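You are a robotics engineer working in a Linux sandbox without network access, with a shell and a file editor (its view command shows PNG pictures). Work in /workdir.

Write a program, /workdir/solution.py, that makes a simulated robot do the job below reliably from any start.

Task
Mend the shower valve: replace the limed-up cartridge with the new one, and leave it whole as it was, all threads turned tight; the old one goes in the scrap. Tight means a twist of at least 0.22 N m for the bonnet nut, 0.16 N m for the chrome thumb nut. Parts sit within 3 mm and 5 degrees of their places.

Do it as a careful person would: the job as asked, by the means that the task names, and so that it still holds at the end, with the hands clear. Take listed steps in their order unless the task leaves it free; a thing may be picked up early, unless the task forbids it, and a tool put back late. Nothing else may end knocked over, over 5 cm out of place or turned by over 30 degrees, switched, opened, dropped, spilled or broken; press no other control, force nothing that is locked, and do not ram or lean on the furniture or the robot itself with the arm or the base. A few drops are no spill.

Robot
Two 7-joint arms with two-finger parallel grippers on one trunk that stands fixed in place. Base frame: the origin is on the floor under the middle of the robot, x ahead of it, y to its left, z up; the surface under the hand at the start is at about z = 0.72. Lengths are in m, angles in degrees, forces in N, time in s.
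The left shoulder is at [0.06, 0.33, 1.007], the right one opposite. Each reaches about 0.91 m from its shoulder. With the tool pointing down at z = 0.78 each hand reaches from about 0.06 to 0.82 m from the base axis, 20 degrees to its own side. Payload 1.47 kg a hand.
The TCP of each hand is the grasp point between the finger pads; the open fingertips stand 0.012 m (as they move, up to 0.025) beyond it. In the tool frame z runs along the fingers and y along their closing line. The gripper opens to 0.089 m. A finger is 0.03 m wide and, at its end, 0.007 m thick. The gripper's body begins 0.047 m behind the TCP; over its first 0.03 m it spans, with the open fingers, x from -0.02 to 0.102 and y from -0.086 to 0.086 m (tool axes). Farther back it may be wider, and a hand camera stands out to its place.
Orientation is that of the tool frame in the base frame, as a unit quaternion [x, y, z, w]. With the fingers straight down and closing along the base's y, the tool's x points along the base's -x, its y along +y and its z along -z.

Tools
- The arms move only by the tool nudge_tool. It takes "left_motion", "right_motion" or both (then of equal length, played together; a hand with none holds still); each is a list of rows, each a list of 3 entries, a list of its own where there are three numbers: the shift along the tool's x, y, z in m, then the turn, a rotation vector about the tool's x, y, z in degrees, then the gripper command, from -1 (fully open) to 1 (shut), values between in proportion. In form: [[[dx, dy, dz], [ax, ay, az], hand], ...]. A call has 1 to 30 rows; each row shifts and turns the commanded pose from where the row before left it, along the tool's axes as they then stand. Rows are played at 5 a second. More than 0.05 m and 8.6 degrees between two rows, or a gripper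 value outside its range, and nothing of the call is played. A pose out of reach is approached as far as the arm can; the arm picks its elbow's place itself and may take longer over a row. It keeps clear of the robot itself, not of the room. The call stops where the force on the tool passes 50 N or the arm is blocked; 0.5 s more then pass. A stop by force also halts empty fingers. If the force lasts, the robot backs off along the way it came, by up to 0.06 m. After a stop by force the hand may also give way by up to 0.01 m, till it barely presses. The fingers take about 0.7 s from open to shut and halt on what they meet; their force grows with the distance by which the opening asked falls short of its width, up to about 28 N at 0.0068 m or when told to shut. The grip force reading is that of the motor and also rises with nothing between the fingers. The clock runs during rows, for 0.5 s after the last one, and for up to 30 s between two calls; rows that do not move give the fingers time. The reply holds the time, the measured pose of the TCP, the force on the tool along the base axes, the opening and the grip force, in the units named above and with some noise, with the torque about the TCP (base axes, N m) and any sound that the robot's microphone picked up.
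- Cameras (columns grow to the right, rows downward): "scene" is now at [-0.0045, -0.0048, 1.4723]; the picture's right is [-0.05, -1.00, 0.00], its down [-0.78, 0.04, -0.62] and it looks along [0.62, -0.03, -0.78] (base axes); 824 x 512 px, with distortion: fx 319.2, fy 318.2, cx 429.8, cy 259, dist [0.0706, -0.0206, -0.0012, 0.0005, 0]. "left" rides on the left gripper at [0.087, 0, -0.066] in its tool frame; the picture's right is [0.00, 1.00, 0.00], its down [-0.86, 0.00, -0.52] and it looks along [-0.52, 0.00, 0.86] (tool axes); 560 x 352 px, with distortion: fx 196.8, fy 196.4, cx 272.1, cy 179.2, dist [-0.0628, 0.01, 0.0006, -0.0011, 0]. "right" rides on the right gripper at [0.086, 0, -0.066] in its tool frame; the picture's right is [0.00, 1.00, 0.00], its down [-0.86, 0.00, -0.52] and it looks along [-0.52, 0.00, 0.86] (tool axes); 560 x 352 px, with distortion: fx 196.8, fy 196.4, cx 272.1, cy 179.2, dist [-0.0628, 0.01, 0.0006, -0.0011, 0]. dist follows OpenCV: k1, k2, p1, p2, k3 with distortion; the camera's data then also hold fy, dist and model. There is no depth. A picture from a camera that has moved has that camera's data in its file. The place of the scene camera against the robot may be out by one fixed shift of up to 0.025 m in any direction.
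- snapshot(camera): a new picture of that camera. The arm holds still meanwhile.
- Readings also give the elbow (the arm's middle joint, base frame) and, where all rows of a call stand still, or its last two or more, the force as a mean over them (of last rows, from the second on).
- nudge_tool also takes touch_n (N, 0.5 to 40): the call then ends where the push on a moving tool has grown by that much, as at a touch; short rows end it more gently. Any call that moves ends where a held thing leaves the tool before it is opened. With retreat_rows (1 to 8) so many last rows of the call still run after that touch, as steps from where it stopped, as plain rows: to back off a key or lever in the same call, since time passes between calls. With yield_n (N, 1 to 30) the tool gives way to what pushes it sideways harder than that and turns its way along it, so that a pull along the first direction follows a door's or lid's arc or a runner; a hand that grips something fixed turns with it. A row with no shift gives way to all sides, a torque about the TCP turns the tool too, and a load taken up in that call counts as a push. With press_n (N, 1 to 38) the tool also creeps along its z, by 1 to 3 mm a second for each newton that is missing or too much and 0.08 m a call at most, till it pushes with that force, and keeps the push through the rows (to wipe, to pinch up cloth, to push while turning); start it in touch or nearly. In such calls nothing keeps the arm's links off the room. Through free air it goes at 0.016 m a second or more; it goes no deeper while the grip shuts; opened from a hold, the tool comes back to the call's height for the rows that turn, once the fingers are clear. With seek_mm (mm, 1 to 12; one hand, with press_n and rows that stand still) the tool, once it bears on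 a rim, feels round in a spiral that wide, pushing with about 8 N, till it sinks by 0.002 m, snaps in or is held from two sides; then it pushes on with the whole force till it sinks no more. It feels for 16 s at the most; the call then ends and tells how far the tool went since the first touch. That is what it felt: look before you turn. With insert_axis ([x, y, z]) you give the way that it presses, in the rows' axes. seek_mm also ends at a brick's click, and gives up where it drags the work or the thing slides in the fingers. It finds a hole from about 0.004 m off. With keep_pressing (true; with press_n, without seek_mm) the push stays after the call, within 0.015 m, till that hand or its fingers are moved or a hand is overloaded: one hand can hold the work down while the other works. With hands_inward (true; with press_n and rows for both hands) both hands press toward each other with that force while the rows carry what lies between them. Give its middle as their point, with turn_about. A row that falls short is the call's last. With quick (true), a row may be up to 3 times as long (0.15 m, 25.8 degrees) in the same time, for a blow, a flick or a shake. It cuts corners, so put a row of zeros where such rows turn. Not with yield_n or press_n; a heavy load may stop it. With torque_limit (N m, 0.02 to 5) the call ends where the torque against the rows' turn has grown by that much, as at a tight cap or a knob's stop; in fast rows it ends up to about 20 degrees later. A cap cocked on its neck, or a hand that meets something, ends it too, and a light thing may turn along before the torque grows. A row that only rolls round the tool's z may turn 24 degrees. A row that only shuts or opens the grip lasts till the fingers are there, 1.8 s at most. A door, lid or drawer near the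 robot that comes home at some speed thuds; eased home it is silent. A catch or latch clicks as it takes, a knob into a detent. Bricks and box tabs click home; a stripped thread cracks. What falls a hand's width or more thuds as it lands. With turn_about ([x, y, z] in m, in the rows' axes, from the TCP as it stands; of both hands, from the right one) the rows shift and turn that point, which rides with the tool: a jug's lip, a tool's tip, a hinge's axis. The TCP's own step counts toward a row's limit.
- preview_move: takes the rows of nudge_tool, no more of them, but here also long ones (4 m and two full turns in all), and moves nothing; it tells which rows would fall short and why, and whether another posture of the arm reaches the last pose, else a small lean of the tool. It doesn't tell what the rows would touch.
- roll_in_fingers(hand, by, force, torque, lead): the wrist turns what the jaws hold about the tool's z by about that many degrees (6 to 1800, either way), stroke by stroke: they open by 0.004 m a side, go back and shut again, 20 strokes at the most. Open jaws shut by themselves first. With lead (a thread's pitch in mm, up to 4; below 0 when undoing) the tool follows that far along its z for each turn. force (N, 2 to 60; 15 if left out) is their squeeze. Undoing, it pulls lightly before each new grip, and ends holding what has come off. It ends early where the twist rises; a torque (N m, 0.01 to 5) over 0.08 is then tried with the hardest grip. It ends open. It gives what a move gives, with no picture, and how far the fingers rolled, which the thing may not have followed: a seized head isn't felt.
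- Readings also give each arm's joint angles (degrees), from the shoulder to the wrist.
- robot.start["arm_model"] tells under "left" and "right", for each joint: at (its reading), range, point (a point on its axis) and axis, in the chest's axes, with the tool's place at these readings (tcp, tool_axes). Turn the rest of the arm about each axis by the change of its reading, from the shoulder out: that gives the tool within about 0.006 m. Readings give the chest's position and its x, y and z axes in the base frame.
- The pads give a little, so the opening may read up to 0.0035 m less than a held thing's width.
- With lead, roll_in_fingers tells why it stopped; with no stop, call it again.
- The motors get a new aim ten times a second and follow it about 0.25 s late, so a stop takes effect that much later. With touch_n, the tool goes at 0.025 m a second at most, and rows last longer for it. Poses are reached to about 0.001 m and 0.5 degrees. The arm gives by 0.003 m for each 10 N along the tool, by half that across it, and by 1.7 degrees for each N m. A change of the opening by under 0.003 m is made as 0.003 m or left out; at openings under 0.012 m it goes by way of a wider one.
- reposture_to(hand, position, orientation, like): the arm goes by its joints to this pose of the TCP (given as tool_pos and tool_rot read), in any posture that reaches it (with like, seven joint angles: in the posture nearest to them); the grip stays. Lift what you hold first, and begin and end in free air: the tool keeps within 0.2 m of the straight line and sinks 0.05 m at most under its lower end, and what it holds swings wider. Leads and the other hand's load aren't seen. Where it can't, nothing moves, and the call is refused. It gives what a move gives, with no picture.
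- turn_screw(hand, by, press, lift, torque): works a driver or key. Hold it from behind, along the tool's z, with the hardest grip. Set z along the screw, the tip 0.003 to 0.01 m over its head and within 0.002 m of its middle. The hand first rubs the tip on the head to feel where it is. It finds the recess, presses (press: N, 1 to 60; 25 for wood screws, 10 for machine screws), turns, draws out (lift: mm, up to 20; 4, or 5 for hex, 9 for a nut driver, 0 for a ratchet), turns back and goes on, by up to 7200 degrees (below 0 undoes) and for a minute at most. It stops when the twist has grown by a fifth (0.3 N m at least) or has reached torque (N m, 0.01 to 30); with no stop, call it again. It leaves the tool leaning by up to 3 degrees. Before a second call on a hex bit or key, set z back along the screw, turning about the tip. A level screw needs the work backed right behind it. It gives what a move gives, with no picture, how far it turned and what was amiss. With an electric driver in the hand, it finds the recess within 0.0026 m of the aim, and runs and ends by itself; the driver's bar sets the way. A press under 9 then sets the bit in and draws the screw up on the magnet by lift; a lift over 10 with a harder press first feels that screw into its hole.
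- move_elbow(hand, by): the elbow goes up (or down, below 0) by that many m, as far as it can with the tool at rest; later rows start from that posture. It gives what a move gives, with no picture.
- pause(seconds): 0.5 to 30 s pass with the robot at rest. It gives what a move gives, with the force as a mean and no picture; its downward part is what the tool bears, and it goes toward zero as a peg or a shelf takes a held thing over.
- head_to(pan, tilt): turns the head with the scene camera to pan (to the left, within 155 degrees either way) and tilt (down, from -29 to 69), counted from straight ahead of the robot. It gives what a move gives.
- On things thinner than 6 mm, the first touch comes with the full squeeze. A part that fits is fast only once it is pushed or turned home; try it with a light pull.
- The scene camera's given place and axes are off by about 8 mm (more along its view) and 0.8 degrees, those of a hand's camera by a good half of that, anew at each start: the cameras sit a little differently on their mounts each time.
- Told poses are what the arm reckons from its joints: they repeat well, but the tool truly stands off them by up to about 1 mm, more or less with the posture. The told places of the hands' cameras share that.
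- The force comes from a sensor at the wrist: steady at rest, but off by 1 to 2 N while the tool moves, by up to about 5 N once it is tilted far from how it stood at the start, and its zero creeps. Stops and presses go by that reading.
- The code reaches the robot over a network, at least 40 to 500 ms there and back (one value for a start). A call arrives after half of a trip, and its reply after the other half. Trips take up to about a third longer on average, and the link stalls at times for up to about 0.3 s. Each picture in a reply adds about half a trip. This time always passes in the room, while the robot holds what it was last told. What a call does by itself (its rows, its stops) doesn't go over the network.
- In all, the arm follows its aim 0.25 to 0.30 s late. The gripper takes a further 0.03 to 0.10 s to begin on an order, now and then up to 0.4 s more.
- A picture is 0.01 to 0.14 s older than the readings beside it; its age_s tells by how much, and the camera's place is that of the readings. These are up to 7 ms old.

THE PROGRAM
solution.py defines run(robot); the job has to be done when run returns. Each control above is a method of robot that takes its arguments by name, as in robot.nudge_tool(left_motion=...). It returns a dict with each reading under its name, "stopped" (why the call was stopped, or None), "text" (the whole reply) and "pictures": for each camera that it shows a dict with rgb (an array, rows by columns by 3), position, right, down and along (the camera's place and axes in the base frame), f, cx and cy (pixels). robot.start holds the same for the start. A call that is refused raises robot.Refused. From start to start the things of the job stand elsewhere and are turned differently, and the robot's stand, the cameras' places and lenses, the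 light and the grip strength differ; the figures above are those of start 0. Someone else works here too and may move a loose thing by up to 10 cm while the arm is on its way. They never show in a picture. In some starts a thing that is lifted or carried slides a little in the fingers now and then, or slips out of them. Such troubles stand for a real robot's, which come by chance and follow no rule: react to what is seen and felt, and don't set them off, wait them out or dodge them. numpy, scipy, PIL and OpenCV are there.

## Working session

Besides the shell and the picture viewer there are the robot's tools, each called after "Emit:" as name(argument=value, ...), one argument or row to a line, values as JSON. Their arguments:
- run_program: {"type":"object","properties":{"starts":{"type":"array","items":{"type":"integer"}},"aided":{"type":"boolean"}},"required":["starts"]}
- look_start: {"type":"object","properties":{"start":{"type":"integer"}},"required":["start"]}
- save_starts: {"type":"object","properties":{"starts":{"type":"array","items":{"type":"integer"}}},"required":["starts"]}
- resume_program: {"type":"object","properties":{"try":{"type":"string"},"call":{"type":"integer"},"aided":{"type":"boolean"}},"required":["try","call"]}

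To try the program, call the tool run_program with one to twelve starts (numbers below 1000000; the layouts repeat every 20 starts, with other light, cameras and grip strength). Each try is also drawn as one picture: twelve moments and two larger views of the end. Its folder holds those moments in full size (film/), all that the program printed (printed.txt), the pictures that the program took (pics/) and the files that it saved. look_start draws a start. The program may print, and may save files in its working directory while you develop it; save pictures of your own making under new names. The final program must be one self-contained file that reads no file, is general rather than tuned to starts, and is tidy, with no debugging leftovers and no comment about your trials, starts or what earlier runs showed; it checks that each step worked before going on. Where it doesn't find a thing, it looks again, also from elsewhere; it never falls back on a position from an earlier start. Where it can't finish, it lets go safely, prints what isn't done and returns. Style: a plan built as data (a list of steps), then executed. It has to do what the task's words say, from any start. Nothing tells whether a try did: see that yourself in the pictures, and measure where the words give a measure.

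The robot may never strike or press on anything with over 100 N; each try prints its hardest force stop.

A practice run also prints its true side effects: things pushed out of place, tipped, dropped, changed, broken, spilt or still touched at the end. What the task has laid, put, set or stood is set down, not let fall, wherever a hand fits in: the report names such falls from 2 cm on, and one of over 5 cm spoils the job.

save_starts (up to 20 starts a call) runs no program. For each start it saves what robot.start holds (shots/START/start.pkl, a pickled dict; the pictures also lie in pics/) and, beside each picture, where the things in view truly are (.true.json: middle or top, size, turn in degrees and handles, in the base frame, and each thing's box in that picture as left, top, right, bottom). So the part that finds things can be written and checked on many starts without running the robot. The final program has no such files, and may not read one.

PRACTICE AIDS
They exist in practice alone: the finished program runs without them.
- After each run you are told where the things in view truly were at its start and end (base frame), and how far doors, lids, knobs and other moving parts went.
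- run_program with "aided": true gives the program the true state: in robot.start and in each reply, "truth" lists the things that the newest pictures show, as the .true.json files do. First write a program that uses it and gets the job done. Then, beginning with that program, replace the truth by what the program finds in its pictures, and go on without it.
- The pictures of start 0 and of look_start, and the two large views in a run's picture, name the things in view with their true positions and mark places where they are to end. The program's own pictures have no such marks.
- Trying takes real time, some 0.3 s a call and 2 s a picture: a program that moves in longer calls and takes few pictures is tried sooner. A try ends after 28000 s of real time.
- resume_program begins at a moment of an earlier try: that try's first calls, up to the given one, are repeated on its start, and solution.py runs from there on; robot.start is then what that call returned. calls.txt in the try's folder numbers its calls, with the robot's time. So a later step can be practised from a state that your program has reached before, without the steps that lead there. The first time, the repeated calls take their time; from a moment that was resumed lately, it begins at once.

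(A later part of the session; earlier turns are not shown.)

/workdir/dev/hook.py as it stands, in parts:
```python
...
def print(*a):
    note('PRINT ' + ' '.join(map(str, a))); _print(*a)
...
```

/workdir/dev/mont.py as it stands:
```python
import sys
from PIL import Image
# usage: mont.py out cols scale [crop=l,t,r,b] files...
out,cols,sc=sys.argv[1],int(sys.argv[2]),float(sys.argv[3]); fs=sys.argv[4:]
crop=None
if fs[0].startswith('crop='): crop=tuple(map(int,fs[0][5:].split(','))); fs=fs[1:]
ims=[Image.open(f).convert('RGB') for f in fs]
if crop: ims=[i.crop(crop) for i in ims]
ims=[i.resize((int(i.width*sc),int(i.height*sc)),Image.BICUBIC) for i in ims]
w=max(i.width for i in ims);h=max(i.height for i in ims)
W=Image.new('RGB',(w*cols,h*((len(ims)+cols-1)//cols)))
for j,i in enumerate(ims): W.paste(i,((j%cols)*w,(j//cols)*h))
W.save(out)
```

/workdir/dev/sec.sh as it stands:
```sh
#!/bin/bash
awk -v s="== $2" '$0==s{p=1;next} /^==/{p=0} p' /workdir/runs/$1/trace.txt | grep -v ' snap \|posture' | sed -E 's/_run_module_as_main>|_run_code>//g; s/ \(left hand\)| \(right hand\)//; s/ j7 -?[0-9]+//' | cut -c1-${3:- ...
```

Emit:
run_program(
  starts=[224,225,226,227,228,229,230,231,232,233,234,235],
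)

```text
start 224: the program ran to its end; ended at 1630 s after 375 calls; force stops 0; side effects: none; picture: runs/048_start224/film.png
truly, at the start (base frame, m): new cartridge middle [0.465, -0.406, 0.77], turned 159.0 degrees; face plate middle [0.375, 0.0, 0.814], turned -90.0 degrees; shower handle middle [0.355, 0.0, 0.85], turned -90.0 degrees; chrome thumb nut middle [0.375, 0.06, 0.814], turned -90.0 degrees; chrome thumb nut middle [0.375, -0.06, 0.814], turned -90.0 degrees; scrap top [0.535, 0.36, 0.724], turned -90.0 degrees; shower valve leaflet middle [0.743, -0.035, 0.853], turned -91.0 degrees
truly, at the end (base frame, m): face plate middle [0.375, 0.0, 0.814], turned -90.0 degrees; shower handle middle [0.355, -0.001, 0.85], turned -90.0 degrees; chrome thumb nut middle [0.375, 0.06, 0.814], turned -35.0 degrees; chrome thumb nut middle [0.375, -0.06, 0.814], turned -71.0 degrees; limed-up cartridge middle [0.536, 0.358, 0.774], turned 60.0 degrees; scrap top [0.535, 0.36, 0.724], turned -90.0 degrees; scrap tray middle [0.535, 0.36, 0.735], turned -90.0 degrees
The bonnet nut is tight: it bore 0.40 N m.
The right thumb nut is tight: it bore 0.32 N m.
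The left thumb nut is tight: it bore 0.29 N m.
The valve is mended.

start 225: the program ran to its end; ended at 1638 s after 412 calls; force stops 0; side effects: none; picture: runs/048_start225/film.png
truly, at the start (base frame, m): new cartridge middle [0.408, -0.257, 0.77], turned -103.0 degrees; face plate middle [0.475, -0.05, 0.814], turned -90.0 degrees; stop ring middle [0.475, -0.05, 0.83], turned -90.0 degrees; shower handle middle [0.455, -0.05, 0.85], turned -90.0 degrees; chrome thumb nut middle [0.475, 0.01, 0.814], turned -90.0 degrees; chrome thumb nut middle [0.475, -0.11, 0.814], turned -90.0 degrees; scrap top [0.635, 0.31, 0.724], turned -90.0 degrees; scrap tray middle [0.635, 0.31, 0.735], turned -90.0 degrees
truly, at the end (base frame, m): face plate middle [0.476, -0.05, 0.814], turned -90.0 degrees; shower handle middle [0.455, -0.049, 0.85], turned -91.0 degrees; chrome thumb nut middle [0.475, 0.01, 0.814], turned 46.0 degrees; chrome thumb nut middle [0.475, -0.11, 0.814], turned 113.0 degrees; limed-up cartridge middle [0.636, 0.305, 0.774], turned 60.0 degrees; scrap top [0.635, 0.31, 0.724], turned -90.0 degrees
The bonnet nut is tight: it bore 0.40 N m.
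The right thumb nut is tight: it bore 0.32 N m.
The left thumb nut is tight: it bore 0.26 N m.
fit the handle: the handle slipped out of the fingers
The valve is mended.

start 226: the program ran to its end; ended at 1715 s after 421 calls; force stops 0; side effects: none; picture: runs/048_start226/film.png
truly, at the start (base frame, m): new cartridge middle [0.697, -0.141, 0.77], turned 169.0 degrees; face plate middle [0.575, 0.05, 0.814], turned -90.0 degrees; stop ring middle [0.575, 0.05, 0.83], turned -90.0 degrees; shower handle middle [0.555, 0.05, 0.85], turned -90.0 degrees; chrome thumb nut middle [0.575, 0.11, 0.814], turned -90.0 degrees; chrome thumb nut middle [0.575, -0.01, 0.814], turned -90.0 degrees; scrap top [0.735, 0.41, 0.724], turned -90.0 degrees
truly, at the end (base frame, m): face plate middle [0.575, 0.05, 0.814], turned -90.0 degrees; shower handle middle [0.555, 0.05, 0.85], turned -91.0 degrees; chrome thumb nut middle [0.575, 0.11, 0.814], turned -18.0 degrees; chrome thumb nut middle [0.575, -0.01, 0.814], turned -132.0 degrees; limed-up cartridge middle [0.734, 0.406, 0.774], turned 60.0 degrees; scrap top [0.735, 0.41, 0.724], turned -90.0 degrees
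screw on the bonnet nut: the fingers did not close on the bonnet nut
screw on the bonnet nut: the bonnet nut no longer stands where it stood
The bonnet nut is tight: it bore 0.39 N m.
The right thumb nut is tight: it bore 0.31 N m.
The left thumb nut is tight: it bore 0.30 N m.
The valve is mended.

start 227: the program ran to its end; ended at 1581 s after 386 calls; force stops 0; side effects: none; picture: runs/048_start227/film.png
truly, at the start (base frame, m): new cartridge middle [0.717, -0.307, 0.77], turned 133.0 degrees; face plate middle [0.525, -0.1, 0.814], turned -90.0 degrees; shower handle middle [0.505, -0.1, 0.85], turned -90.0 degrees; chrome thumb nut middle [0.525, -0.04, 0.814], turned -90.0 degrees; chrome thumb nut middle [0.525, -0.16, 0.814], turned -90.0 degrees; scrap top [0.685, 0.26, 0.724], turned -90.0 degrees
truly, at the end (base frame, m): face plate middle [0.525, -0.101, 0.814], turned -90.0 degrees; shower handle middle [0.506, -0.101, 0.85], turned -90.0 degrees; chrome thumb nut middle [0.525, -0.04, 0.814], turned 40.0 degrees; chrome thumb nut middle [0.525, -0.16, 0.814], turned -73.0 degrees; limed-up cartridge middle [0.687, 0.256, 0.774], turned 60.0 degrees; scrap top [0.685, 0.26, 0.724], turned -90.0 degrees
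The bonnet nut is tight: it bore 0.39 N m.
The right thumb nut is tight: it bore 0.34 N m.
The left thumb nut is tight: it bore 0.29 N m.
The valve is mended.

start 228: the program ran to its end; ended at 1746 s after 420 calls; force stops 0; side effects: none; picture: runs/048_start228/film.png
truly, at the start (base frame, m): new cartridge middle [0.557, -0.332, 0.77], turned 99.0 degrees; face plate middle [0.375, 0.0, 0.814], turned -90.0 degrees; shower handle middle [0.355, 0.0, 0.85], turned -90.0 degrees; chrome thumb nut middle [0.375, 0.06, 0.814], turned -90.0 degrees; chrome thumb nut middle [0.375, -0.06, 0.814], turned -90.0 degrees; scrap top [0.535, 0.36, 0.724], turned -90.0 degrees; scrap tray middle [0.535, 0.36, 0.735], turned -90.0 degrees; shower valve leaflet middle [0.735, -0.051, 0.853], turned -73.0 degrees
truly, at the end (base frame, m): face plate middle [0.376, -0.001, 0.814], turned -90.0 degrees; shower handle middle [0.355, 0.0, 0.85], turned -90.0 degrees; chrome thumb nut middle [0.375, 0.06, 0.814], turned -36.0 degrees; chrome thumb nut middle [0.375, -0.06, 0.814], turned -72.0 degrees; limed-up cartridge middle [0.537, 0.358, 0.774], turned 60.0 degrees; scrap top [0.535, 0.36, 0.724], turned -90.0 degrees; scrap tray middle [0.535, 0.36, 0.735], turned -90.0 degrees
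The bonnet nut is tight: it bore 0.37 N m.
The right thumb nut is tight: it bore 0.30 N m.
The left thumb nut is tight: it bore 0.34 N m.
fit the handle: the handle slipped out of the fingers
The valve is mended.

start 229: the program ran to its end; ended at 1505 s after 380 calls; force stops 0; side effects: none; picture: runs/048_start229/film.png
truly, at the start (base frame, m): new cartridge middle [0.735, -0.3, 0.77], turned 108.0 degrees; face plate middle [0.425, 0.0, 0.814], turned -90.0 degrees; shower handle middle [0.405, 0.0, 0.85], turned -90.0 degrees; chrome thumb nut middle [0.425, 0.06, 0.814], turned -90.0 degrees; chrome thumb nut middle [0.425, -0.06, 0.814], turned -90.0 degrees; scrap top [0.585, 0.36, 0.724], turned -90.0 degrees; shower valve leaflet middle [0.676, 0.034, 0.853], turned -81.0 degrees; scrap tray middle [0.585, 0.36, 0.735], turned -90.0 degrees
truly, at the end (base frame, m): face plate middle [0.425, 0.0, 0.814], turned -90.0 degrees; shower handle middle [0.405, 0.0, 0.85], turned -90.0 degrees; chrome thumb nut middle [0.425, 0.06, 0.814], turned -38.0 degrees; chrome thumb nut middle [0.425, -0.06, 0.814], turned -73.0 degrees; limed-up cartridge middle [0.586, 0.358, 0.774], turned 60.0 degrees; scrap top [0.585, 0.36, 0.724], turned -90.0 degrees; scrap tray middle [0.585, 0.36, 0.735], turned -90.0 degrees
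The bonnet nut is tight: it bore 0.36 N m.
The right thumb nut is tight: it bore 0.29 N m.
The left thumb nut is tight: it bore 0.30 N m.
The valve is mended.

start 230: the program ran to its end; ended at 1630 s after 401 calls; force stops 0; side effects: none; picture: runs/048_start230/film.png
truly, at the start (base frame, m): new cartridge middle [0.72, -0.066, 0.77], turned 66.0 degrees; face plate middle [0.575, 0.05, 0.814], turned -90.0 degrees; stop ring middle [0.575, 0.05, 0.83], turned -90.0 degrees; shower handle middle [0.555, 0.05, 0.85], turned -90.0 degrees; chrome thumb nut middle [0.575, 0.11, 0.814], turned -90.0 degrees; chrome thumb nut middle [0.575, -0.01, 0.814], turned -90.0 degrees; scrap top [0.735, 0.41, 0.724], turned -90.0 degrees; scrap tray middle [0.735, 0.41, 0.735], turned -90.0 degrees
truly, at the end (base frame, m): face plate middle [0.575, 0.05, 0.814], turned -90.0 degrees; shower handle middle [0.555, 0.05, 0.85], turned -91.0 degrees; chrome thumb nut middle [0.575, 0.11, 0.814], turned -51.0 degrees; chrome thumb nut middle [0.575, -0.01, 0.814], turned -73.0 degrees; limed-up cartridge middle [0.737, 0.405, 0.774], turned 60.0 degrees; scrap top [0.735, 0.41, 0.724], turned -90.0 degrees
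The bonnet nut is tight: it bore 0.40 N m.
The right thumb nut is tight: it bore 0.30 N m.
The left thumb nut is tight: it bore 0.30 N m.
The valve is mended.

start 231: the program ran to its end; ended at 1848 s after 461 calls; force stops 0; side effects: none; picture: runs/048_start231/film.png
truly, at the start (base frame, m): new cartridge middle [0.462, -0.355, 0.77], turned 125.0 degrees; face plate middle [0.475, 0.0, 0.814], turned -90.0 degrees; shower handle middle [0.455, 0.0, 0.85], turned -90.0 degrees; chrome thumb nut middle [0.475, 0.06, 0.814], turned -90.0 degrees; chrome thumb nut middle [0.475, -0.06, 0.814], turned -90.0 degrees; scrap top [0.635, 0.36, 0.724], turned -90.0 degrees; shower valve leaflet middle [0.719, -0.103, 0.853], turned -104.0 degrees; scrap tray middle [0.635, 0.36, 0.735], turned -90.0 degrees
truly, at the end (base frame, m): face plate middle [0.474, 0.0, 0.814], turned -90.0 degrees; shower handle middle [0.455, 0.0, 0.85], turned -89.0 degrees; chrome thumb nut middle [0.475, 0.06, 0.814], turned -40.0 degrees; chrome thumb nut middle [0.475, -0.06, 0.814], turned 156.0 degrees; limed-up cartridge middle [0.634, 0.358, 0.774], turned 60.0 degrees; scrap top [0.635, 0.36, 0.724], turned -90.0 degrees; scrap tray middle [0.635, 0.36, 0.735], turned -90.0 degrees
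take off the face plate: the face plate slipped out of the fingers
The bonnet nut is tight: it bore 0.39 N m.
screw on the right thumb nut: the right thumb nut slipped out of the fingers
The right thumb nut is tight: it bore 0.29 N m.
The left thumb nut is tight: it bore 0.30 N m.
The valve is mended.

start 232: the program ran to its end; ended at 1625 s after 423 calls; force stops 0; side effects: none; picture: runs/048_start232/film.png
truly, at the start (base frame, m): new cartridge middle [0.54, -0.183, 0.77], turned 29.0 degrees; face plate middle [0.475, 0.0, 0.814], turned -90.0 degrees; stop ring middle [0.475, 0.0, 0.83], turned -90.0 degrees; shower handle middle [0.455, 0.0, 0.85], turned -90.0 degrees; chrome thumb nut middle [0.475, 0.06, 0.814], turned -90.0 degrees; chrome thumb nut middle [0.475, -0.06, 0.814], turned -90.0 degrees; scrap top [0.635, 0.36, 0.724], turned -90.0 degrees; scrap tray middle [0.635, 0.36, 0.735], turned -90.0 degrees
truly, at the end (base frame, m): face plate middle [0.475, 0.0, 0.814], turned -90.0 degrees; shower handle middle [0.455, 0.0, 0.85], turned -90.0 degrees; chrome thumb nut middle [0.475, 0.06, 0.814], turned -38.0 degrees; chrome thumb nut middle [0.475, -0.06, 0.814], turned -9.0 degrees; limed-up cartridge middle [0.637, 0.357, 0.774], turned 60.0 degrees; scrap top [0.635, 0.36, 0.724], turned -90.0 degrees; scrap tray middle [0.635, 0.36, 0.735], turned -90.0 degrees
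fit the new cartridge: the new cartridge slipped out of the fingers
The bonnet nut is tight: it bore 0.38 N m.
screw on the right thumb nut: the fingers did not close on the right thumb nut
The right thumb nut is tight: it bore 0.29 N m.
The left thumb nut is tight: it bore 0.30 N m.
The valve is mended.

start 233: the program ran to its end; ended at 1636 s after 383 calls; force stops 0; side effects: none; picture: runs/048_start233/film.png
truly, at the start (base frame, m): new cartridge middle [0.505, -0.249, 0.77], turned 100.0 degrees; face plate middle [0.425, 0.0, 0.814], turned -90.0 degrees; shower handle middle [0.405, 0.0, 0.85], turned -90.0 degrees; chrome thumb nut middle [0.425, 0.06, 0.814], turned -90.0 degrees; chrome thumb nut middle [0.425, -0.06, 0.814], turned -90.0 degrees; scrap top [0.585, 0.36, 0.724], turned -90.0 degrees; scrap tray middle [0.585, 0.36, 0.735], turned -90.0 degrees
truly, at the end (base frame, m): face plate middle [0.426, 0.0, 0.814], turned -90.0 degrees; shower handle middle [0.406, 0.0, 0.85], turned -89.0 degrees; chrome thumb nut middle [0.425, 0.06, 0.814], turned -40.0 degrees; chrome thumb nut middle [0.425, -0.06, 0.814], turned -2.0 degrees; limed-up cartridge middle [0.588, 0.356, 0.774], turned 60.0 degrees; scrap top [0.585, 0.36, 0.724], turned -90.0 degrees; scrap tray middle [0.585, 0.36, 0.735], turned -90.0 degrees
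The bonnet nut is tight: it bore 0.38 N m.
The right thumb nut is tight: it bore 0.34 N m.
The left thumb nut is tight: it bore 0.29 N m.
The valve is mended.

start 234: the program ran to its end; ended at 1531 s after 431 calls; force stops 0; side effects: valve nut1 on the floor; picture: runs/048_start234/film.png
truly, at the start (base frame, m): new cartridge middle [0.491, -0.179, 0.77], turned 11.0 degrees; face plate middle [0.575, 0.0, 0.814], turned -90.0 degrees; stop ring middle [0.575, 0.0, 0.83], turned -90.0 degrees; shower handle middle [0.555, 0.0, 0.85], turned -90.0 degrees; chrome thumb nut middle [0.575, 0.06, 0.814], turned -90.0 degrees; chrome thumb nut middle [0.575, -0.06, 0.814], turned -90.0 degrees; scrap top [0.735, 0.36, 0.724], turned -90.0 degrees; scrap tray middle [0.735, 0.36, 0.735], turned -90.0 degrees
truly, at the end (base frame, m): new cartridge middle [0.491, -0.179, 0.77], turned 11.0 degrees; face plate middle [0.575, 0.259, 0.73], turned -90.0 degrees; stop ring middle [0.596, 0.42, 0.725], turned -90.0 degrees; shower handle middle [0.517, 0.501, 0.735], turned -90.0 degrees; bonnet nut middle [0.575, 0.0, 0.789], turned -90.0 degrees; chrome thumb nut middle [0.535, 0.4, 0.727], turned -75.0 degrees; limed-up cartridge middle [0.573, 0.0, 0.806], turned -90.0 degrees; scrap top [0.735, 0.36, 0.724], turned -90.0 degrees
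undo the right thumb nut: the right thumb nut slipped out of the fingers
undo the right thumb nut: the right thumb nut cannot be got at with the face plate on
Stopped: the right thumb nut was not found. Not done: pick up what has fallen under it; undo the bonnet nut; put the old cartridge in the scrap; fit the new cartridge; screw on the bonnet nut; fit the face plate; screw on the right thumb nut; screw on the left thumb nut; fit the stop ring; fit the handle; take the hands clear.

start 235: the program ran to its end; ended at 1531 s after 388 calls; force stops 0; side effects: none; picture: runs/048_start235/film.png
truly, at the start (base frame, m): new cartridge middle [0.496, -0.22, 0.77], turned -170.0 degrees; face plate middle [0.475, 0.05, 0.814], turned -90.0 degrees; shower handle middle [0.455, 0.05, 0.85], turned -90.0 degrees; chrome thumb nut middle [0.475, 0.11, 0.814], turned -90.0 degrees; chrome thumb nut middle [0.475, -0.01, 0.814], turned -90.0 degrees; scrap top [0.635, 0.41, 0.724], turned -90.0 degrees
truly, at the end (base frame, m): face plate middle [0.475, 0.049, 0.814], turned -90.0 degrees; shower handle middle [0.455, 0.05, 0.85], turned -91.0 degrees; chrome thumb nut middle [0.475, 0.11, 0.814], turned -1.0 degrees; chrome thumb nut middle [0.475, -0.01, 0.814], turned -123.0 degrees; limed-up cartridge middle [0.638, 0.406, 0.774], turned 60.0 degrees; scrap top [0.635, 0.41, 0.724], turned -90.0 degrees; scrap tray middle [0.635, 0.41, 0.735], turned -90.0 degrees
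take off the stop ring: the stop ring slipped out of the fingers
The bonnet nut is tight: it bore 0.35 N m.
The right thumb nut is tight: it bore 0.33 N m.
The left thumb nut is tight: it bore 0.32 N m.
The valve is mended.
```

```bash
cd /workdir; cmp solution.py dev/final_048.py && echo same; sed -n 92,112p runs/048_start234/calls.txt | tr '\n' ';'; echo; for s in 226; do grep -v nudge_tool runs/048_start$s/calls.txt | awk '{printf "%s:%s ",$1,substr($4,1,4)}'; echo; ls runs/048_start$s/pics | grep png | tr '\n' ' '; echo; done
```

```text
same
92 431.8 s nudge_tool;93 433.1 s nudge_tool;94 507.5 s roll_in_fingers;95 508.3 s nudge_tool;96 509.1 s nudge_tool;97 553.8 s roll_in_fingers;98 554.6 s nudge_tool;99 556.0 s nudge_tool;100 563.0 s nudge_tool;101 564.0 s nudge_tool;102 566.2 s nudge_tool;103 567.4 s nudge_tool;104 568.9 s nudge_tool;105 574.7 s nudge_tool;106 575.6 s move_elbow;107 575.7 s snapshot;108 581.1 s nudge_tool;109 581.2 s snapshot;110 585.1 s nudge_tool;111 585.2 s snapshot;112 589.2 s nudge_tool;
2:move 4:move 5:head 6:snap 8:snap 10:snap 12:snap 14:snap 16:snap 22:move 24:snap 26:snap 28:snap 30:snap 32:snap 69:roll 72:roll 76:roll 86:move 88:move 95:roll 98:roll 101:roll 110:move 129:roll 132:roll 141:move 150:snap 157:snap 159:move 161:snap 169:snap 184:move 186:snap 197:snap 199:snap 200:move 202:snap 207:snap 209:snap 211:snap 214:move 215:snap 217:snap 219:snap 221:snap 223:snap 225:snap 227:snap 229:snap 239:snap 246:roll 262:snap 271:snap 285:move 287:snap 297:snap 302:roll 305:roll 308:roll 336:move 338:snap 347:snap 353:roll 356:roll 359:roll 375:snap 383:snap 397:snap 405:snap 419:snap 421:move 
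000_left.png 000_right.png 000_scene.png 008_scene.png 011_right.png 013_right.png 016_right.png 018_right.png 021_right.png 033_left.png 035_left.png 038_left.png 040_left.png 043_left.png 186_left.png 193_left.png 197_right.png 206_right.png 224_left.png 235_left.png 237_left.png 240_left.png 245_left.png 247_left.png 250_left.png 254_scene.png 256_left.png 258_left.png 260_left.png 262_left.png 264_left.png 266_left.png 268_left.png 279_left.png 303_left.png 312_left.png 329_right.png 339_right.png 382_left.png 391_left.png 421_left.png 429_left.png 444_left.png 452_left.png 466_left.png 
```

View /workdir/runs/048_start234/film.png

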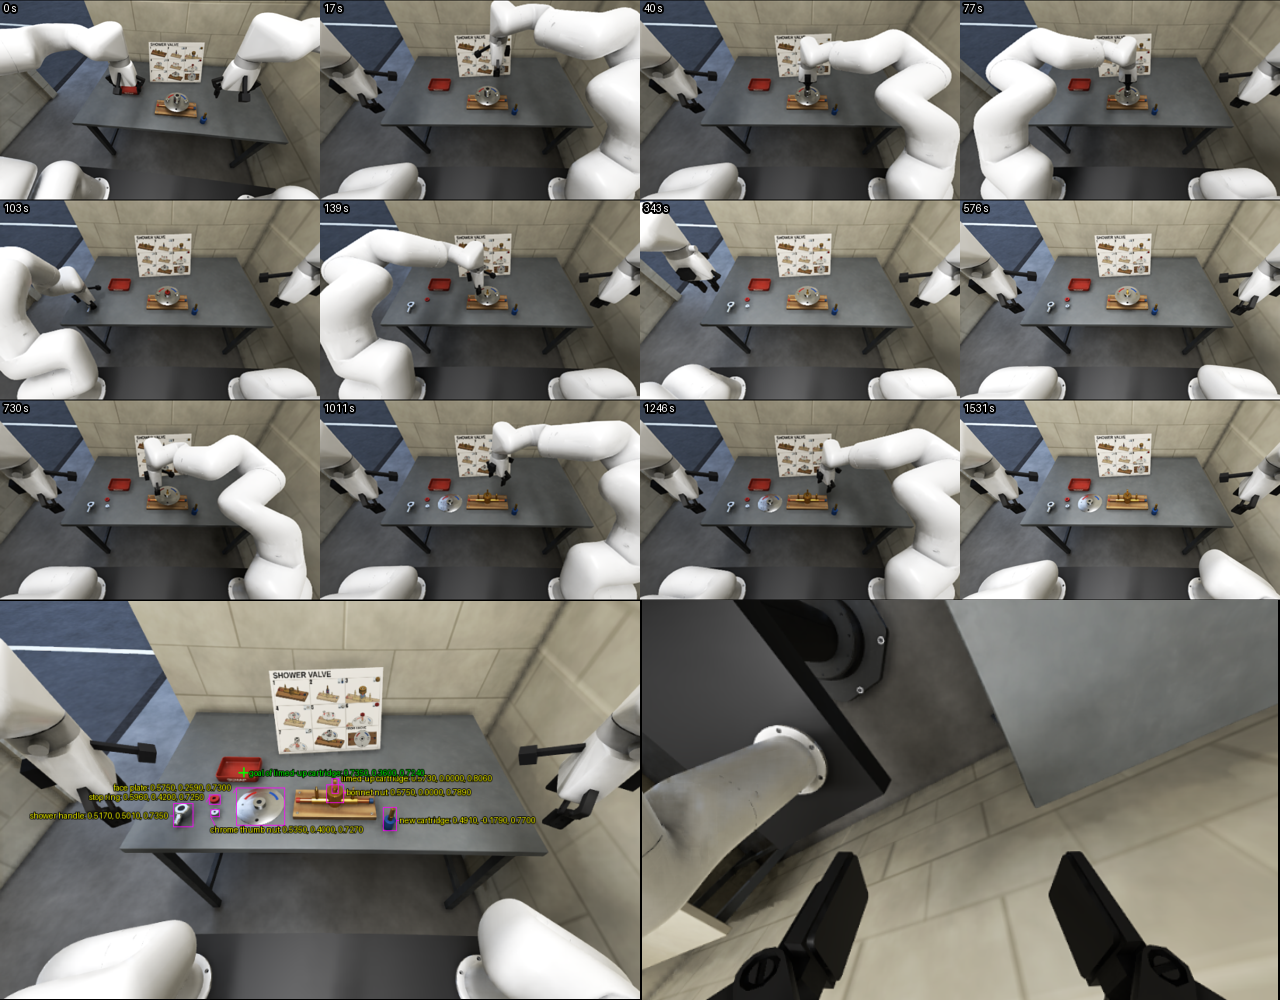

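```bash
cd /workdir; python3 dev/mont.py pics/a.png 3 0.9 runs/048_start226/pics/{224,235,237,240,245,247,250,256,262}_left.png; cat > solution.py <<'E'
def run(robot):
    r=robot.start
    print([x for x in r['text'].split('\n') if not x.startswith(('left_','chest','head'))])
    for k in range(10):
        print(r.get('time_s'),[(t.get('centre'),t['yaw'],t.get('tilt')) for t in r.get('truth') or [] if 'thumb' in t['name']])
        r=robot.snapshot(camera='scene' if k%2 else 'right')
E
```

```text
(no output)
```

Emit:
resume_program(
  try="048_start234",
  call=100,
  aided=true,
)

```text
start 234: the program ran to its end; ended at 565 s after 10 calls; force stops 0; side effects: valve nut1 on the floor; picture: runs/049_start234/film.png
truly, at the start (base frame, m): new cartridge middle [0.491, -0.179, 0.77], turned 11.0 degrees; face plate middle [0.575, 0.0, 0.814], turned -90.0 degrees; stop ring middle [0.575, 0.0, 0.83], turned -90.0 degrees; shower handle middle [0.555, 0.0, 0.85], turned -90.0 degrees; chrome thumb nut middle [0.575, 0.06, 0.814], turned -90.0 degrees; chrome thumb nut middle [0.575, -0.06, 0.814], turned -90.0 degrees; scrap top [0.735, 0.36, 0.724], turned -90.0 degrees; scrap tray middle [0.735, 0.36, 0.735], turned -90.0 degrees
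truly, at the end (base frame, m): new cartridge middle [0.491, -0.179, 0.77], turned 11.0 degrees; face plate middle [0.575, 0.0, 0.814], turned -90.0 degrees; stop ring middle [0.596, 0.42, 0.725], turned -90.0 degrees; shower handle middle [0.517, 0.501, 0.735], turned -90.0 degrees; chrome thumb nut middle [0.535, 0.4, 0.727], turned -75.0 degrees; chrome thumb nut middle [0.157, 0.243, 0.036], turned -67.0 degrees; limed-up cartridge middle [0.573, 0.0, 0.806], turned -90.0 degrees; scrap top [0.735, 0.36, 0.724], turned -90.0 degrees; shower valve leaflet middle [0.952, 0.028, 0.853], turned -85.0 degrees
['time_s: 563.0', 'right_tool_pos: [0.6136, -0.1747, 0.8026]', 'right_tool_rot: [0.947, 0.321, -0.001, -0.002]', 'right_wrist_force: [-0.2, 0.5, -0.4]', 'right_wrist_torque: [-0.06, -0.02, -0.01]', 'right_finger_gap: 0.0', 'right_gripper_force: 22.1', 'right_joint angles: [7.7, 31.9, 9.0, 102.0, -6.2, 46.8, -17.8]', 'right_elbow: [0.2559, -0.295, 1.2278]', "right joints allow a turn about the tool's z of: [230.0, -190.0]", 'stopped in row 30 (right hand): the held thing left the tool; the commanded pose is now the measured one']
563.0 [([0.535, 0.4, 0.727], -75.0, 0), ([0.504, -0.301, 0.733], 23.0, 96)]
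None [([0.535, 0.4, 0.727], -75.0, 0), ([0.486, -0.306, 0.733], 26.0, 85)]
None [([0.535, 0.4, 0.727], -75.0, 0), ([0.457, -0.316, 0.733], -163.0, 90)]
None [([0.535, 0.4, 0.727], -75.0, 0), ([0.43, -0.324, 0.733], 17.0, 90)]
None [([0.535, 0.4, 0.727], -75.0, 0), ([0.402, -0.332, 0.732], -177.0, 88)]
None [([0.535, 0.4, 0.727], -75.0, 0), ([0.369, -0.331, 0.623], 37.0, 99)]
None [([0.535, 0.4, 0.727], -75.0, 0), ([0.337, -0.33, 0.293], 168.0, 88)]
None [([0.535, 0.4, 0.727], -75.0, 0), ([0.28, -0.239, 0.062], -156.0, 12)]
None [([0.535, 0.4, 0.727], -75.0, 0), ([0.211, -0.042, 0.062], 125.0, 44)]
None [([0.535, 0.4, 0.727], -75.0, 0), ([0.191, 0.102, 0.059], 23.0, 44)]
```

Emit:
resume_program(
  try="048_start234",
  call=101,
  aided=true,
)

```text
start 234: the program ran to its end; ended at 565 s after 10 calls; force stops 0; side effects: valve nut1 is still touched; picture: runs/050_start234/film.png
truly, at the start (base frame, m): new cartridge middle [0.491, -0.179, 0.77], turned 11.0 degrees; face plate middle [0.575, 0.0, 0.814], turned -90.0 degrees; stop ring middle [0.575, 0.0, 0.83], turned -90.0 degrees; shower handle middle [0.555, 0.0, 0.85], turned -90.0 degrees; chrome thumb nut middle [0.575, 0.06, 0.814], turned -90.0 degrees; chrome thumb nut middle [0.575, -0.06, 0.814], turned -90.0 degrees; scrap top [0.735, 0.36, 0.724], turned -90.0 degrees; scrap tray middle [0.735, 0.36, 0.735], turned -90.0 degrees
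truly, at the end (base frame, m): new cartridge middle [0.491, -0.179, 0.77], turned 11.0 degrees; face plate middle [0.575, 0.0, 0.814], turned -90.0 degrees; stop ring middle [0.596, 0.42, 0.725], turned -90.0 degrees; shower handle middle [0.517, 0.501, 0.735], turned -90.0 degrees; chrome thumb nut middle [0.535, 0.4, 0.727], turned -75.0 degrees; chrome thumb nut middle [0.613, -0.175, 0.783], turned -128.0 degrees; limed-up cartridge middle [0.573, 0.0, 0.806], turned -90.0 degrees; scrap top [0.735, 0.36, 0.724], turned -90.0 degrees; shower valve leaflet middle [0.952, 0.028, 0.853], turned -85.0 degrees
['time_s: 563.8', 'right_tool_pos: [0.6129, -0.1749, 0.8024]', 'right_tool_rot: [0.947, 0.321, -0.001, -0.003]', 'right_wrist_force: [-0.3, 0.6, -0.8]', 'right_mean force: [-0.32, 0.55, -0.86]', 'right_wrist_torque: [-0.09, -0.04, -0.01]', 'right_finger_gap: 0.0247', 'right_gripper_force: 28.0', 'right_joint angles: [7.6, 31.7, 9.0, 102.2, -6.2, 46.7, -17.9]', 'right_elbow: [0.255, -0.2948, 1.229]', "right joints allow a turn about the tool's z of: [230.0, -190.0]"]
563.8 [([0.535, 0.4, 0.727], -75.0, 0), ([0.613, -0.175, 0.783], -128.0, 0)]
None [([0.535, 0.4, 0.727], -75.0, 0), ([0.613, -0.175, 0.783], -128.0, 0)]
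None [([0.535, 0.4, 0.727], -75.0, 0), ([0.613, -0.175, 0.783], -128.0, 0)]
None [([0.535, 0.4, 0.727], -75.0, 0), ([0.613, -0.175, 0.783], -128.0, 0)]
None [([0.535, 0.4, 0.727], -75.0, 0), ([0.613, -0.175, 0.783], -128.0, 0)]
None [([0.535, 0.4, 0.727], -75.0, 0), ([0.613, -0.175, 0.783], -128.0, 0)]
None [([0.535, 0.4, 0.727], -75.0, 0), ([0.613, -0.175, 0.783], -128.0, 0)]
None [([0.535, 0.4, 0.727], -75.0, 0), ([0.613, -0.175, 0.783], -128.0, 0)]
None [([0.535, 0.4, 0.727], -75.0, 0), ([0.613, -0.175, 0.783], -128.0, 0)]
None [([0.535, 0.4, 0.727], -75.0, 0), ([0.613, -0.175, 0.783], -128.0, 0)]
```

```bash
cd /workdir; cp dev/final_048.py solution.py
```

```text
(no output)
```

View /workdir/pics/a.png

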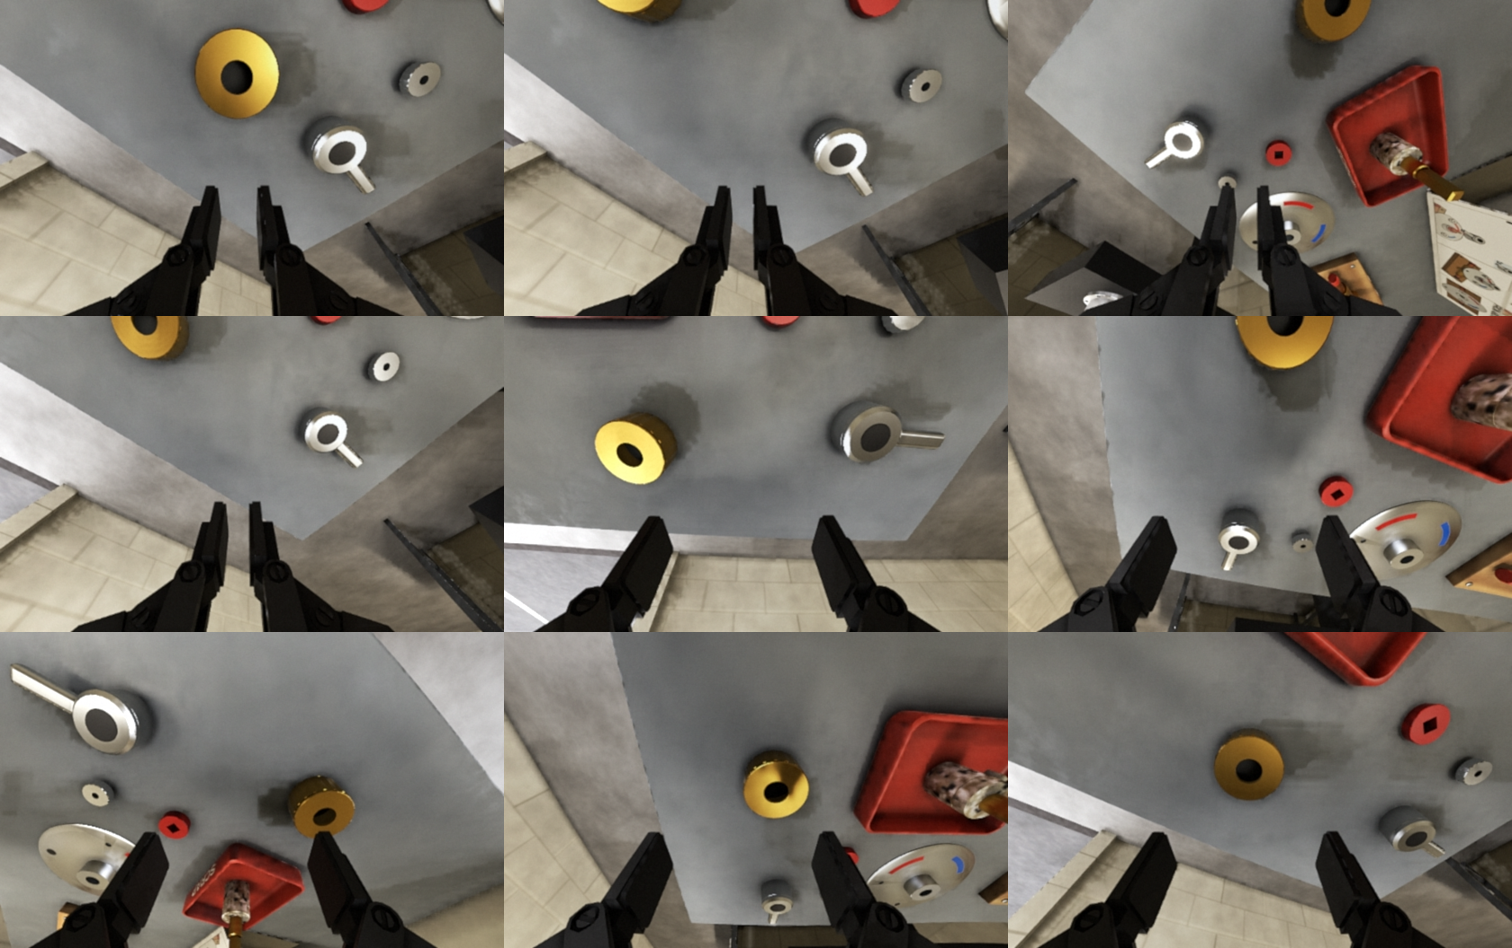

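```bash
cd /workdir/dev; cat t_rt2.py | head -30; grep -h -A3 'unscrew>jaws.* 28 j7' ../runs/033*/trace.txt ../runs/034*/trace.txt | grep -v '  T ' | sed -E 's/_run_module_as_main>|_run_code>//g' | cut -c1-135 | head -24; grep -h -A5 'r .*unscrew>jaws.* 28 j7' ../runs/03[3-5]*/trace.txt | grep 'travel\|unscrew' | sed -E 's/_run_module_as_main>|_run_code>//g' | cut -c1-135 | head -12
```

```text
exec(open('ld.py').read())
class R: start={f'{h}_{k}':v for h in('left','right') for k,v in (('tool_pos',[0,0,1]),('tool_rot',[0,1,0,0]),('finger_gap',0.024),('joint angles',[0]*7))}
b=Bench(R); b.valve=Pose([0.525,-0.05,0.72],0); b.fitted={NEW_CARTRIDGE,BONNET,PLATE}
b.loose={HANDLE:b.valve@Pose([-.04,.5,0]),RING:b.valve@Pose([.045,.42,0]),NEW_CARTRIDGE:b.valve@Pose([.12,-.19,0])}
for part in (LEFT_NUT,RIGHT_NUT,RING):
    arm=b.arms[part.hand]; arm.valve=b.valve; arm.load=part; arm.held=Pose([0,0,-part.hold]); b.loose.pop(part,None)
    A=Pose(b.seat(part).at_height(0.72+part.entry+0.01+part.hold).position,130*arm.side); arm.aim=A
    t=time.time(); G=b.free_spot(arm,np.eye(3))@arm.held.inverse(); t=time.time()-t
    for s,g in ((A,G.raised(0.045)),(G,A.raised(0.02))):
        arm.aim=s; print(part.name,'%.1fs'%t,' '.join('%d,%d,%d'%tuple((p.position-b.valve.position-(0,0,part.hold))*100+0.5*np.sign(p.position-b.valve.position)) for p in b.route(arm,g)))
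72 t324 l lift_off>unscrew>jaws p 0.5746 0.1110 0.8438 e 0.3 0.0 -15.2 F 0.3 -0.2 -0.8 Tz -0.01 g 0.0249 28 j7 176 
73 t326 l lift_off>lift_clear>feel p 0.5742 0.1107 0.8604 e 0.3 0.0 -15.2 F 0.5 -0.2 -0.9 Tz -0.01 g 0.0249 28 j7 176 
74 t331 l put_aside>set_down>travel p 0.5340 0.5513 0.7944 e 0.0 -0.3 -60.0 F 0.2 -0.4 -0.6 Tz -0.01 g 0.0249 28 j7 79 
--
129 t742 l lift_off>unscrew>jaws p 0.5750 0.0509 0.8214 e 0.2 -0.2 -18.6 F 0.7 0.1 -2.0 Tz -0.01 g 0.0531 28 j7 175 
130 t747 l lift_off>lift_clear>feel p 0.5743 0.0508 0.9085 e 0.2 -0.2 -18.6 F 0.0 0.2 -2.1 Tz -0.01 g 0.0531 28 j7 175 
131 t753 l put_aside>set_down>travel p 0.6129 0.5703 0.8076 e 0.2 -0.1 -59.7 F 0.3 0.1 -1.8 Tz -0.01 g 0.0531 28 j7 79 
132 t756 l put_aside>set_down>feel p 0.6130 0.5701 0.7740 e 0.2 -0.1 -59.7 F 0.3 0.1 -1.9 Tz 0.00 g 0.0531 28 j7 78 
--
533 t1931 l lift_off>unscrew>jaws p 0.5747 0.1111 0.8388 e 0.1 -0.2 -15.1 F 1.2 0.3 -0.4 Tz 0.01 g 0.0241 28 j7 165 
534 t1932 l lift_off>lift_clear>feel p 0.5744 0.1106 0.8551 e 0.1 -0.2 -15.1 F 1.1 0.4 -0.4 Tz 0.01 g 0.0241 28 j7 166 
535 t1938 l put_aside>set_down>travel p 0.5354 0.5501 0.7913 e -0.1 0.2 -59.8 F 1.0 0.3 -0.2 Tz 0.01 g 0.0241 28 j7 72 
--
73 t316 l lift_off>unscrew>jaws p 0.5743 0.1100 0.8449 e -0.2 0.3 -15.6 F 0.1 0.2 -0.2 Tz 0.01 g 0.0248 28 j7 175 
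74 t318 l lift_off>lift_clear>feel p 0.5746 0.1102 0.8613 e -0.2 0.3 -15.6 F 0.2 0.2 -0.3 Tz 0.00 g 0.0248 28 j7 176 
75 t323 l put_aside>set_down>travel p 0.5327 0.5506 0.7971 e 0.1 -0.1 -59.8 F 0.1 -0.1 -0.4 Tz 0.01 g 0.0248 28 j7 79 
--
128 t730 l lift_off>unscrew>jaws p 0.5746 0.0508 0.8233 e -0.4 0.2 -19.5 F 0.1 -0.1 -1.5 Tz 0.03 g 0.0532 28 j7 175 
129 t734 l lift_off>lift_clear>feel p 0.5755 0.0510 0.9108 e -0.4 0.2 -19.5 F 0.2 -0.1 -1.3 Tz 0.03 g 0.0532 27 j7 175 
130 t740 l put_aside>set_down>travel p 0.6122 0.5712 0.8091 e 0.0 0.0 -59.6 F 0.2 0.1 -1.4 Tz 0.03 g 0.0532 28 j7 80 
131 t743 l put_aside>set_down>feel p 0.6126 0.5711 0.7760 e 0.0 0.0 -59.6 F 0.3 0.0 -1.1 Tz 0.03 g 0.0532 28 j7 79 
--
508 t1760 l lift_off>unscrew>jaws p 0.5743 0.1102 0.8388 e -0.3 0.3 -14.5 F 0.6 0.0 -0.3 Tz 0.02 g 0.0245 28 j7 176 stops so far: 2, th
509 t1761 l lift_off>lift_clear>feel p 0.5745 0.1101 0.8555 e -0.3 0.3 -14.5 F 0.3 0.0 -0.3 Tz 0.02 g 0.0245 28 j7 175 stops so far: 2,
98 t566 r lift_off>unscrew>jaws p 0.5742 -0.0109 0.8455 e 0.2 0.2 30.2 F -0.2 0.4 -0.2 Tz 0.00 g 0.0241 28 j7 -161 
100 t574 r put_aside>set_down>travel p 0.5745 -0.2110 0.7971 e 0.0 -0.3 168.7 F -0.3 0.4 -0.2 Tz 0.00 g 0.0241 28 j7 25 
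100 t546 r lift_off>unscrew>jaws p 0.5748 -0.0100 0.8451 e 0.1 -0.1 29.3 F 0.0 -0.5 -1.0 Tz -0.02 g 0.0241 28 j7 -160 
102 t552 r put_aside>set_down>travel p 0.5756 -0.2101 0.7974 e -0.1 0.2 -59.7 F -0.1 -0.5 -0.8 Tz 0.00 g 0.0241 28 j7 -96 
99 t556 r lift_off>unscrew>jaws p 0.5742 -0.0109 0.8446 e -0.5 0.0 30.7 F 0.2 -0.5 -0.8 Tz 0.00 g 0.0241 28 j7 -161 
101 t562 r put_aside>set_down>travel p 0.5738 -0.2094 0.7969 e 0.0 0.2 -60.0 F -0.4 -0.7 -0.6 Tz 0.01 g 0.0241 28 j7 -96 
98 t561 r lift_off>unscrew>jaws p 0.4741 -0.0102 0.8459 e -0.1 -0.5 50.5 F -0.4 -0.2 -0.3 Tz -0.01 g 0.0239 28 j7 -175 
100 t567 r put_aside>set_down>travel p 0.4358 -0.1705 0.7975 e 0.3 -0.2 -59.8 F -0.4 0.2 -0.3 Tz -0.02 g 0.0239 28 j7 -90 
97 t554 r lift_off>unscrew>jaws p 0.4746 -0.0604 0.8446 e -0.6 0.2 41.8 F -1.0 -0.6 -0.5 Tz 0.02 g 0.0239 28 j7 -171 
99 t560 r put_aside>set_down>travel p 0.4754 -0.2592 0.7962 e 0.2 0.1 -59.9 F -0.8 -0.8 -0.2 Tz 0.02 g 0.0239 28 j7 -103 
128 t616 r lift_off>unscrew>jaws p 0.5251 -0.0593 0.8456 e -0.0 -0.4 41.5 F -0.7 -0.8 -0.6 Tz -0.03 g 0.0240 28 j7 -174 
130 t622 r put_aside>set_down>travel p 0.5260 -0.2604 0.7971 e -0.1 0.1 -59.9 F -0.7 -1.0 -0.6 Tz -0.03 g 0.0240 28 j7 -102 
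```

```bash
cd /workdir && cmp solution.py dev/final_048.py && echo same; wc -l solution.py; python -c "import ast;ast.parse(open('solution.py').read());print('ok')"; ls; ls runs 2>/dev/null | tail; grep -n -i -E "open\(|pickle|truth|imwrite|\.save\(|start [0-9]|trial|earlier run|debug" solution.py | head -20
```

```text
same
1782 solution.py
ok
dev
pics
runs
shots
solution.py
start0
048_start228
048_start229
048_start230
048_start231
048_start232
048_start233
048_start234
048_start235
049_start234
050_start234
```

```bash
cd /workdir/runs; for d in 049_start234 050_start234; do echo "== $d"; ls $d; tail -n 8 $d/printed.txt; tail -n 3 $d/calls.txt; done; for s in 224 225 226 227 228 229 230 231 232 233 234 235; do echo "== $s"; tail -n 2 048_start$s/printed.txt; done
```

```text
== 049_start234
calls.txt
film
film.png
pics
printed.txt
solution.py
None [([0.535, 0.4, 0.727], -75.0, 0), ([0.457, -0.316, 0.733], -163.0, 90)]
None [([0.535, 0.4, 0.727], -75.0, 0), ([0.43, -0.324, 0.733], 17.0, 90)]
None [([0.535, 0.4, 0.727], -75.0, 0), ([0.402, -0.332, 0.732], -177.0, 88)]
None [([0.535, 0.4, 0.727], -75.0, 0), ([0.369, -0.331, 0.623], 37.0, 99)]
None [([0.535, 0.4, 0.727], -75.0, 0), ([0.337, -0.33, 0.293], 168.0, 88)]
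None [([0.535, 0.4, 0.727], -75.0, 0), ([0.28, -0.239, 0.062], -156.0, 12)]
None [([0.535, 0.4, 0.727], -75.0, 0), ([0.211, -0.042, 0.062], 125.0, 44)]
None [([0.535, 0.4, 0.727], -75.0, 0), ([0.191, 0.102, 0.059], 23.0, 44)]
108 564.1 s snapshot
109 564.3 s snapshot
110 564.4 s snapshot
== 050_start234
calls.txt
film
film.png
pics
printed.txt
solution.py
None [([0.535, 0.4, 0.727], -75.0, 0), ([0.613, -0.175, 0.783], -128.0, 0)]
None [([0.535, 0.4, 0.727], -75.0, 0), ([0.613, -0.175, 0.783], -128.0, 0)]
None [([0.535, 0.4, 0.727], -75.0, 0), ([0.613, -0.175, 0.783], -128.0, 0)]
None [([0.535, 0.4, 0.727], -75.0, 0), ([0.613, -0.175, 0.783], -128.0, 0)]
None [([0.535, 0.4, 0.727], -75.0, 0), ([0.613, -0.175, 0.783], -128.0, 0)]
None [([0.535, 0.4, 0.727], -75.0, 0), ([0.613, -0.175, 0.783], -128.0, 0)]
None [([0.535, 0.4, 0.727], -75.0, 0), ([0.613, -0.175, 0.783], -128.0, 0)]
None [([0.535, 0.4, 0.727], -75.0, 0), ([0.613, -0.175, 0.783], -128.0, 0)]
109 564.9 s snapshot
110 565.1 s snapshot
111 565.2 s snapshot
== 224
The left thumb nut is tight: it bore 0.29 N m.
The valve is mended.
== 225
fit the handle: the handle slipped out of the fingers
The valve is mended.
== 226
The left thumb nut is tight: it bore 0.30 N m.
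The valve is mended.
== 227
The left thumb nut is tight: it bore 0.29 N m.
The valve is mended.
== 228
fit the handle: the handle slipped out of the fingers
The valve is mended.
== 229
The left thumb nut is tight: it bore 0.30 N m.
The valve is mended.
== 230
The left thumb nut is tight: it bore 0.30 N m.
The valve is mended.
== 231
The left thumb nut is tight: it bore 0.30 N m.
The valve is mended.
== 232
The left thumb nut is tight: it bore 0.30 N m.
The valve is mended.
== 233
The left thumb nut is tight: it bore 0.29 N m.
The valve is mended.
== 234
undo the right thumb nut: the right thumb nut cannot be got at with the face plate on
Stopped: the right thumb nut was not found. Not done: pick up what has fallen under it; undo the bonnet nut; put the old cartridge in the scrap; fit the new cartridge; screw on the bonnet nut; fit the face plate; screw on the right thumb nut; screw on the left thumb nut; fit the stop ring; fit the handle; take the hands clear.
== 235
The left thumb nut is tight: it bore 0.32 N m.
The valve is mended.
```

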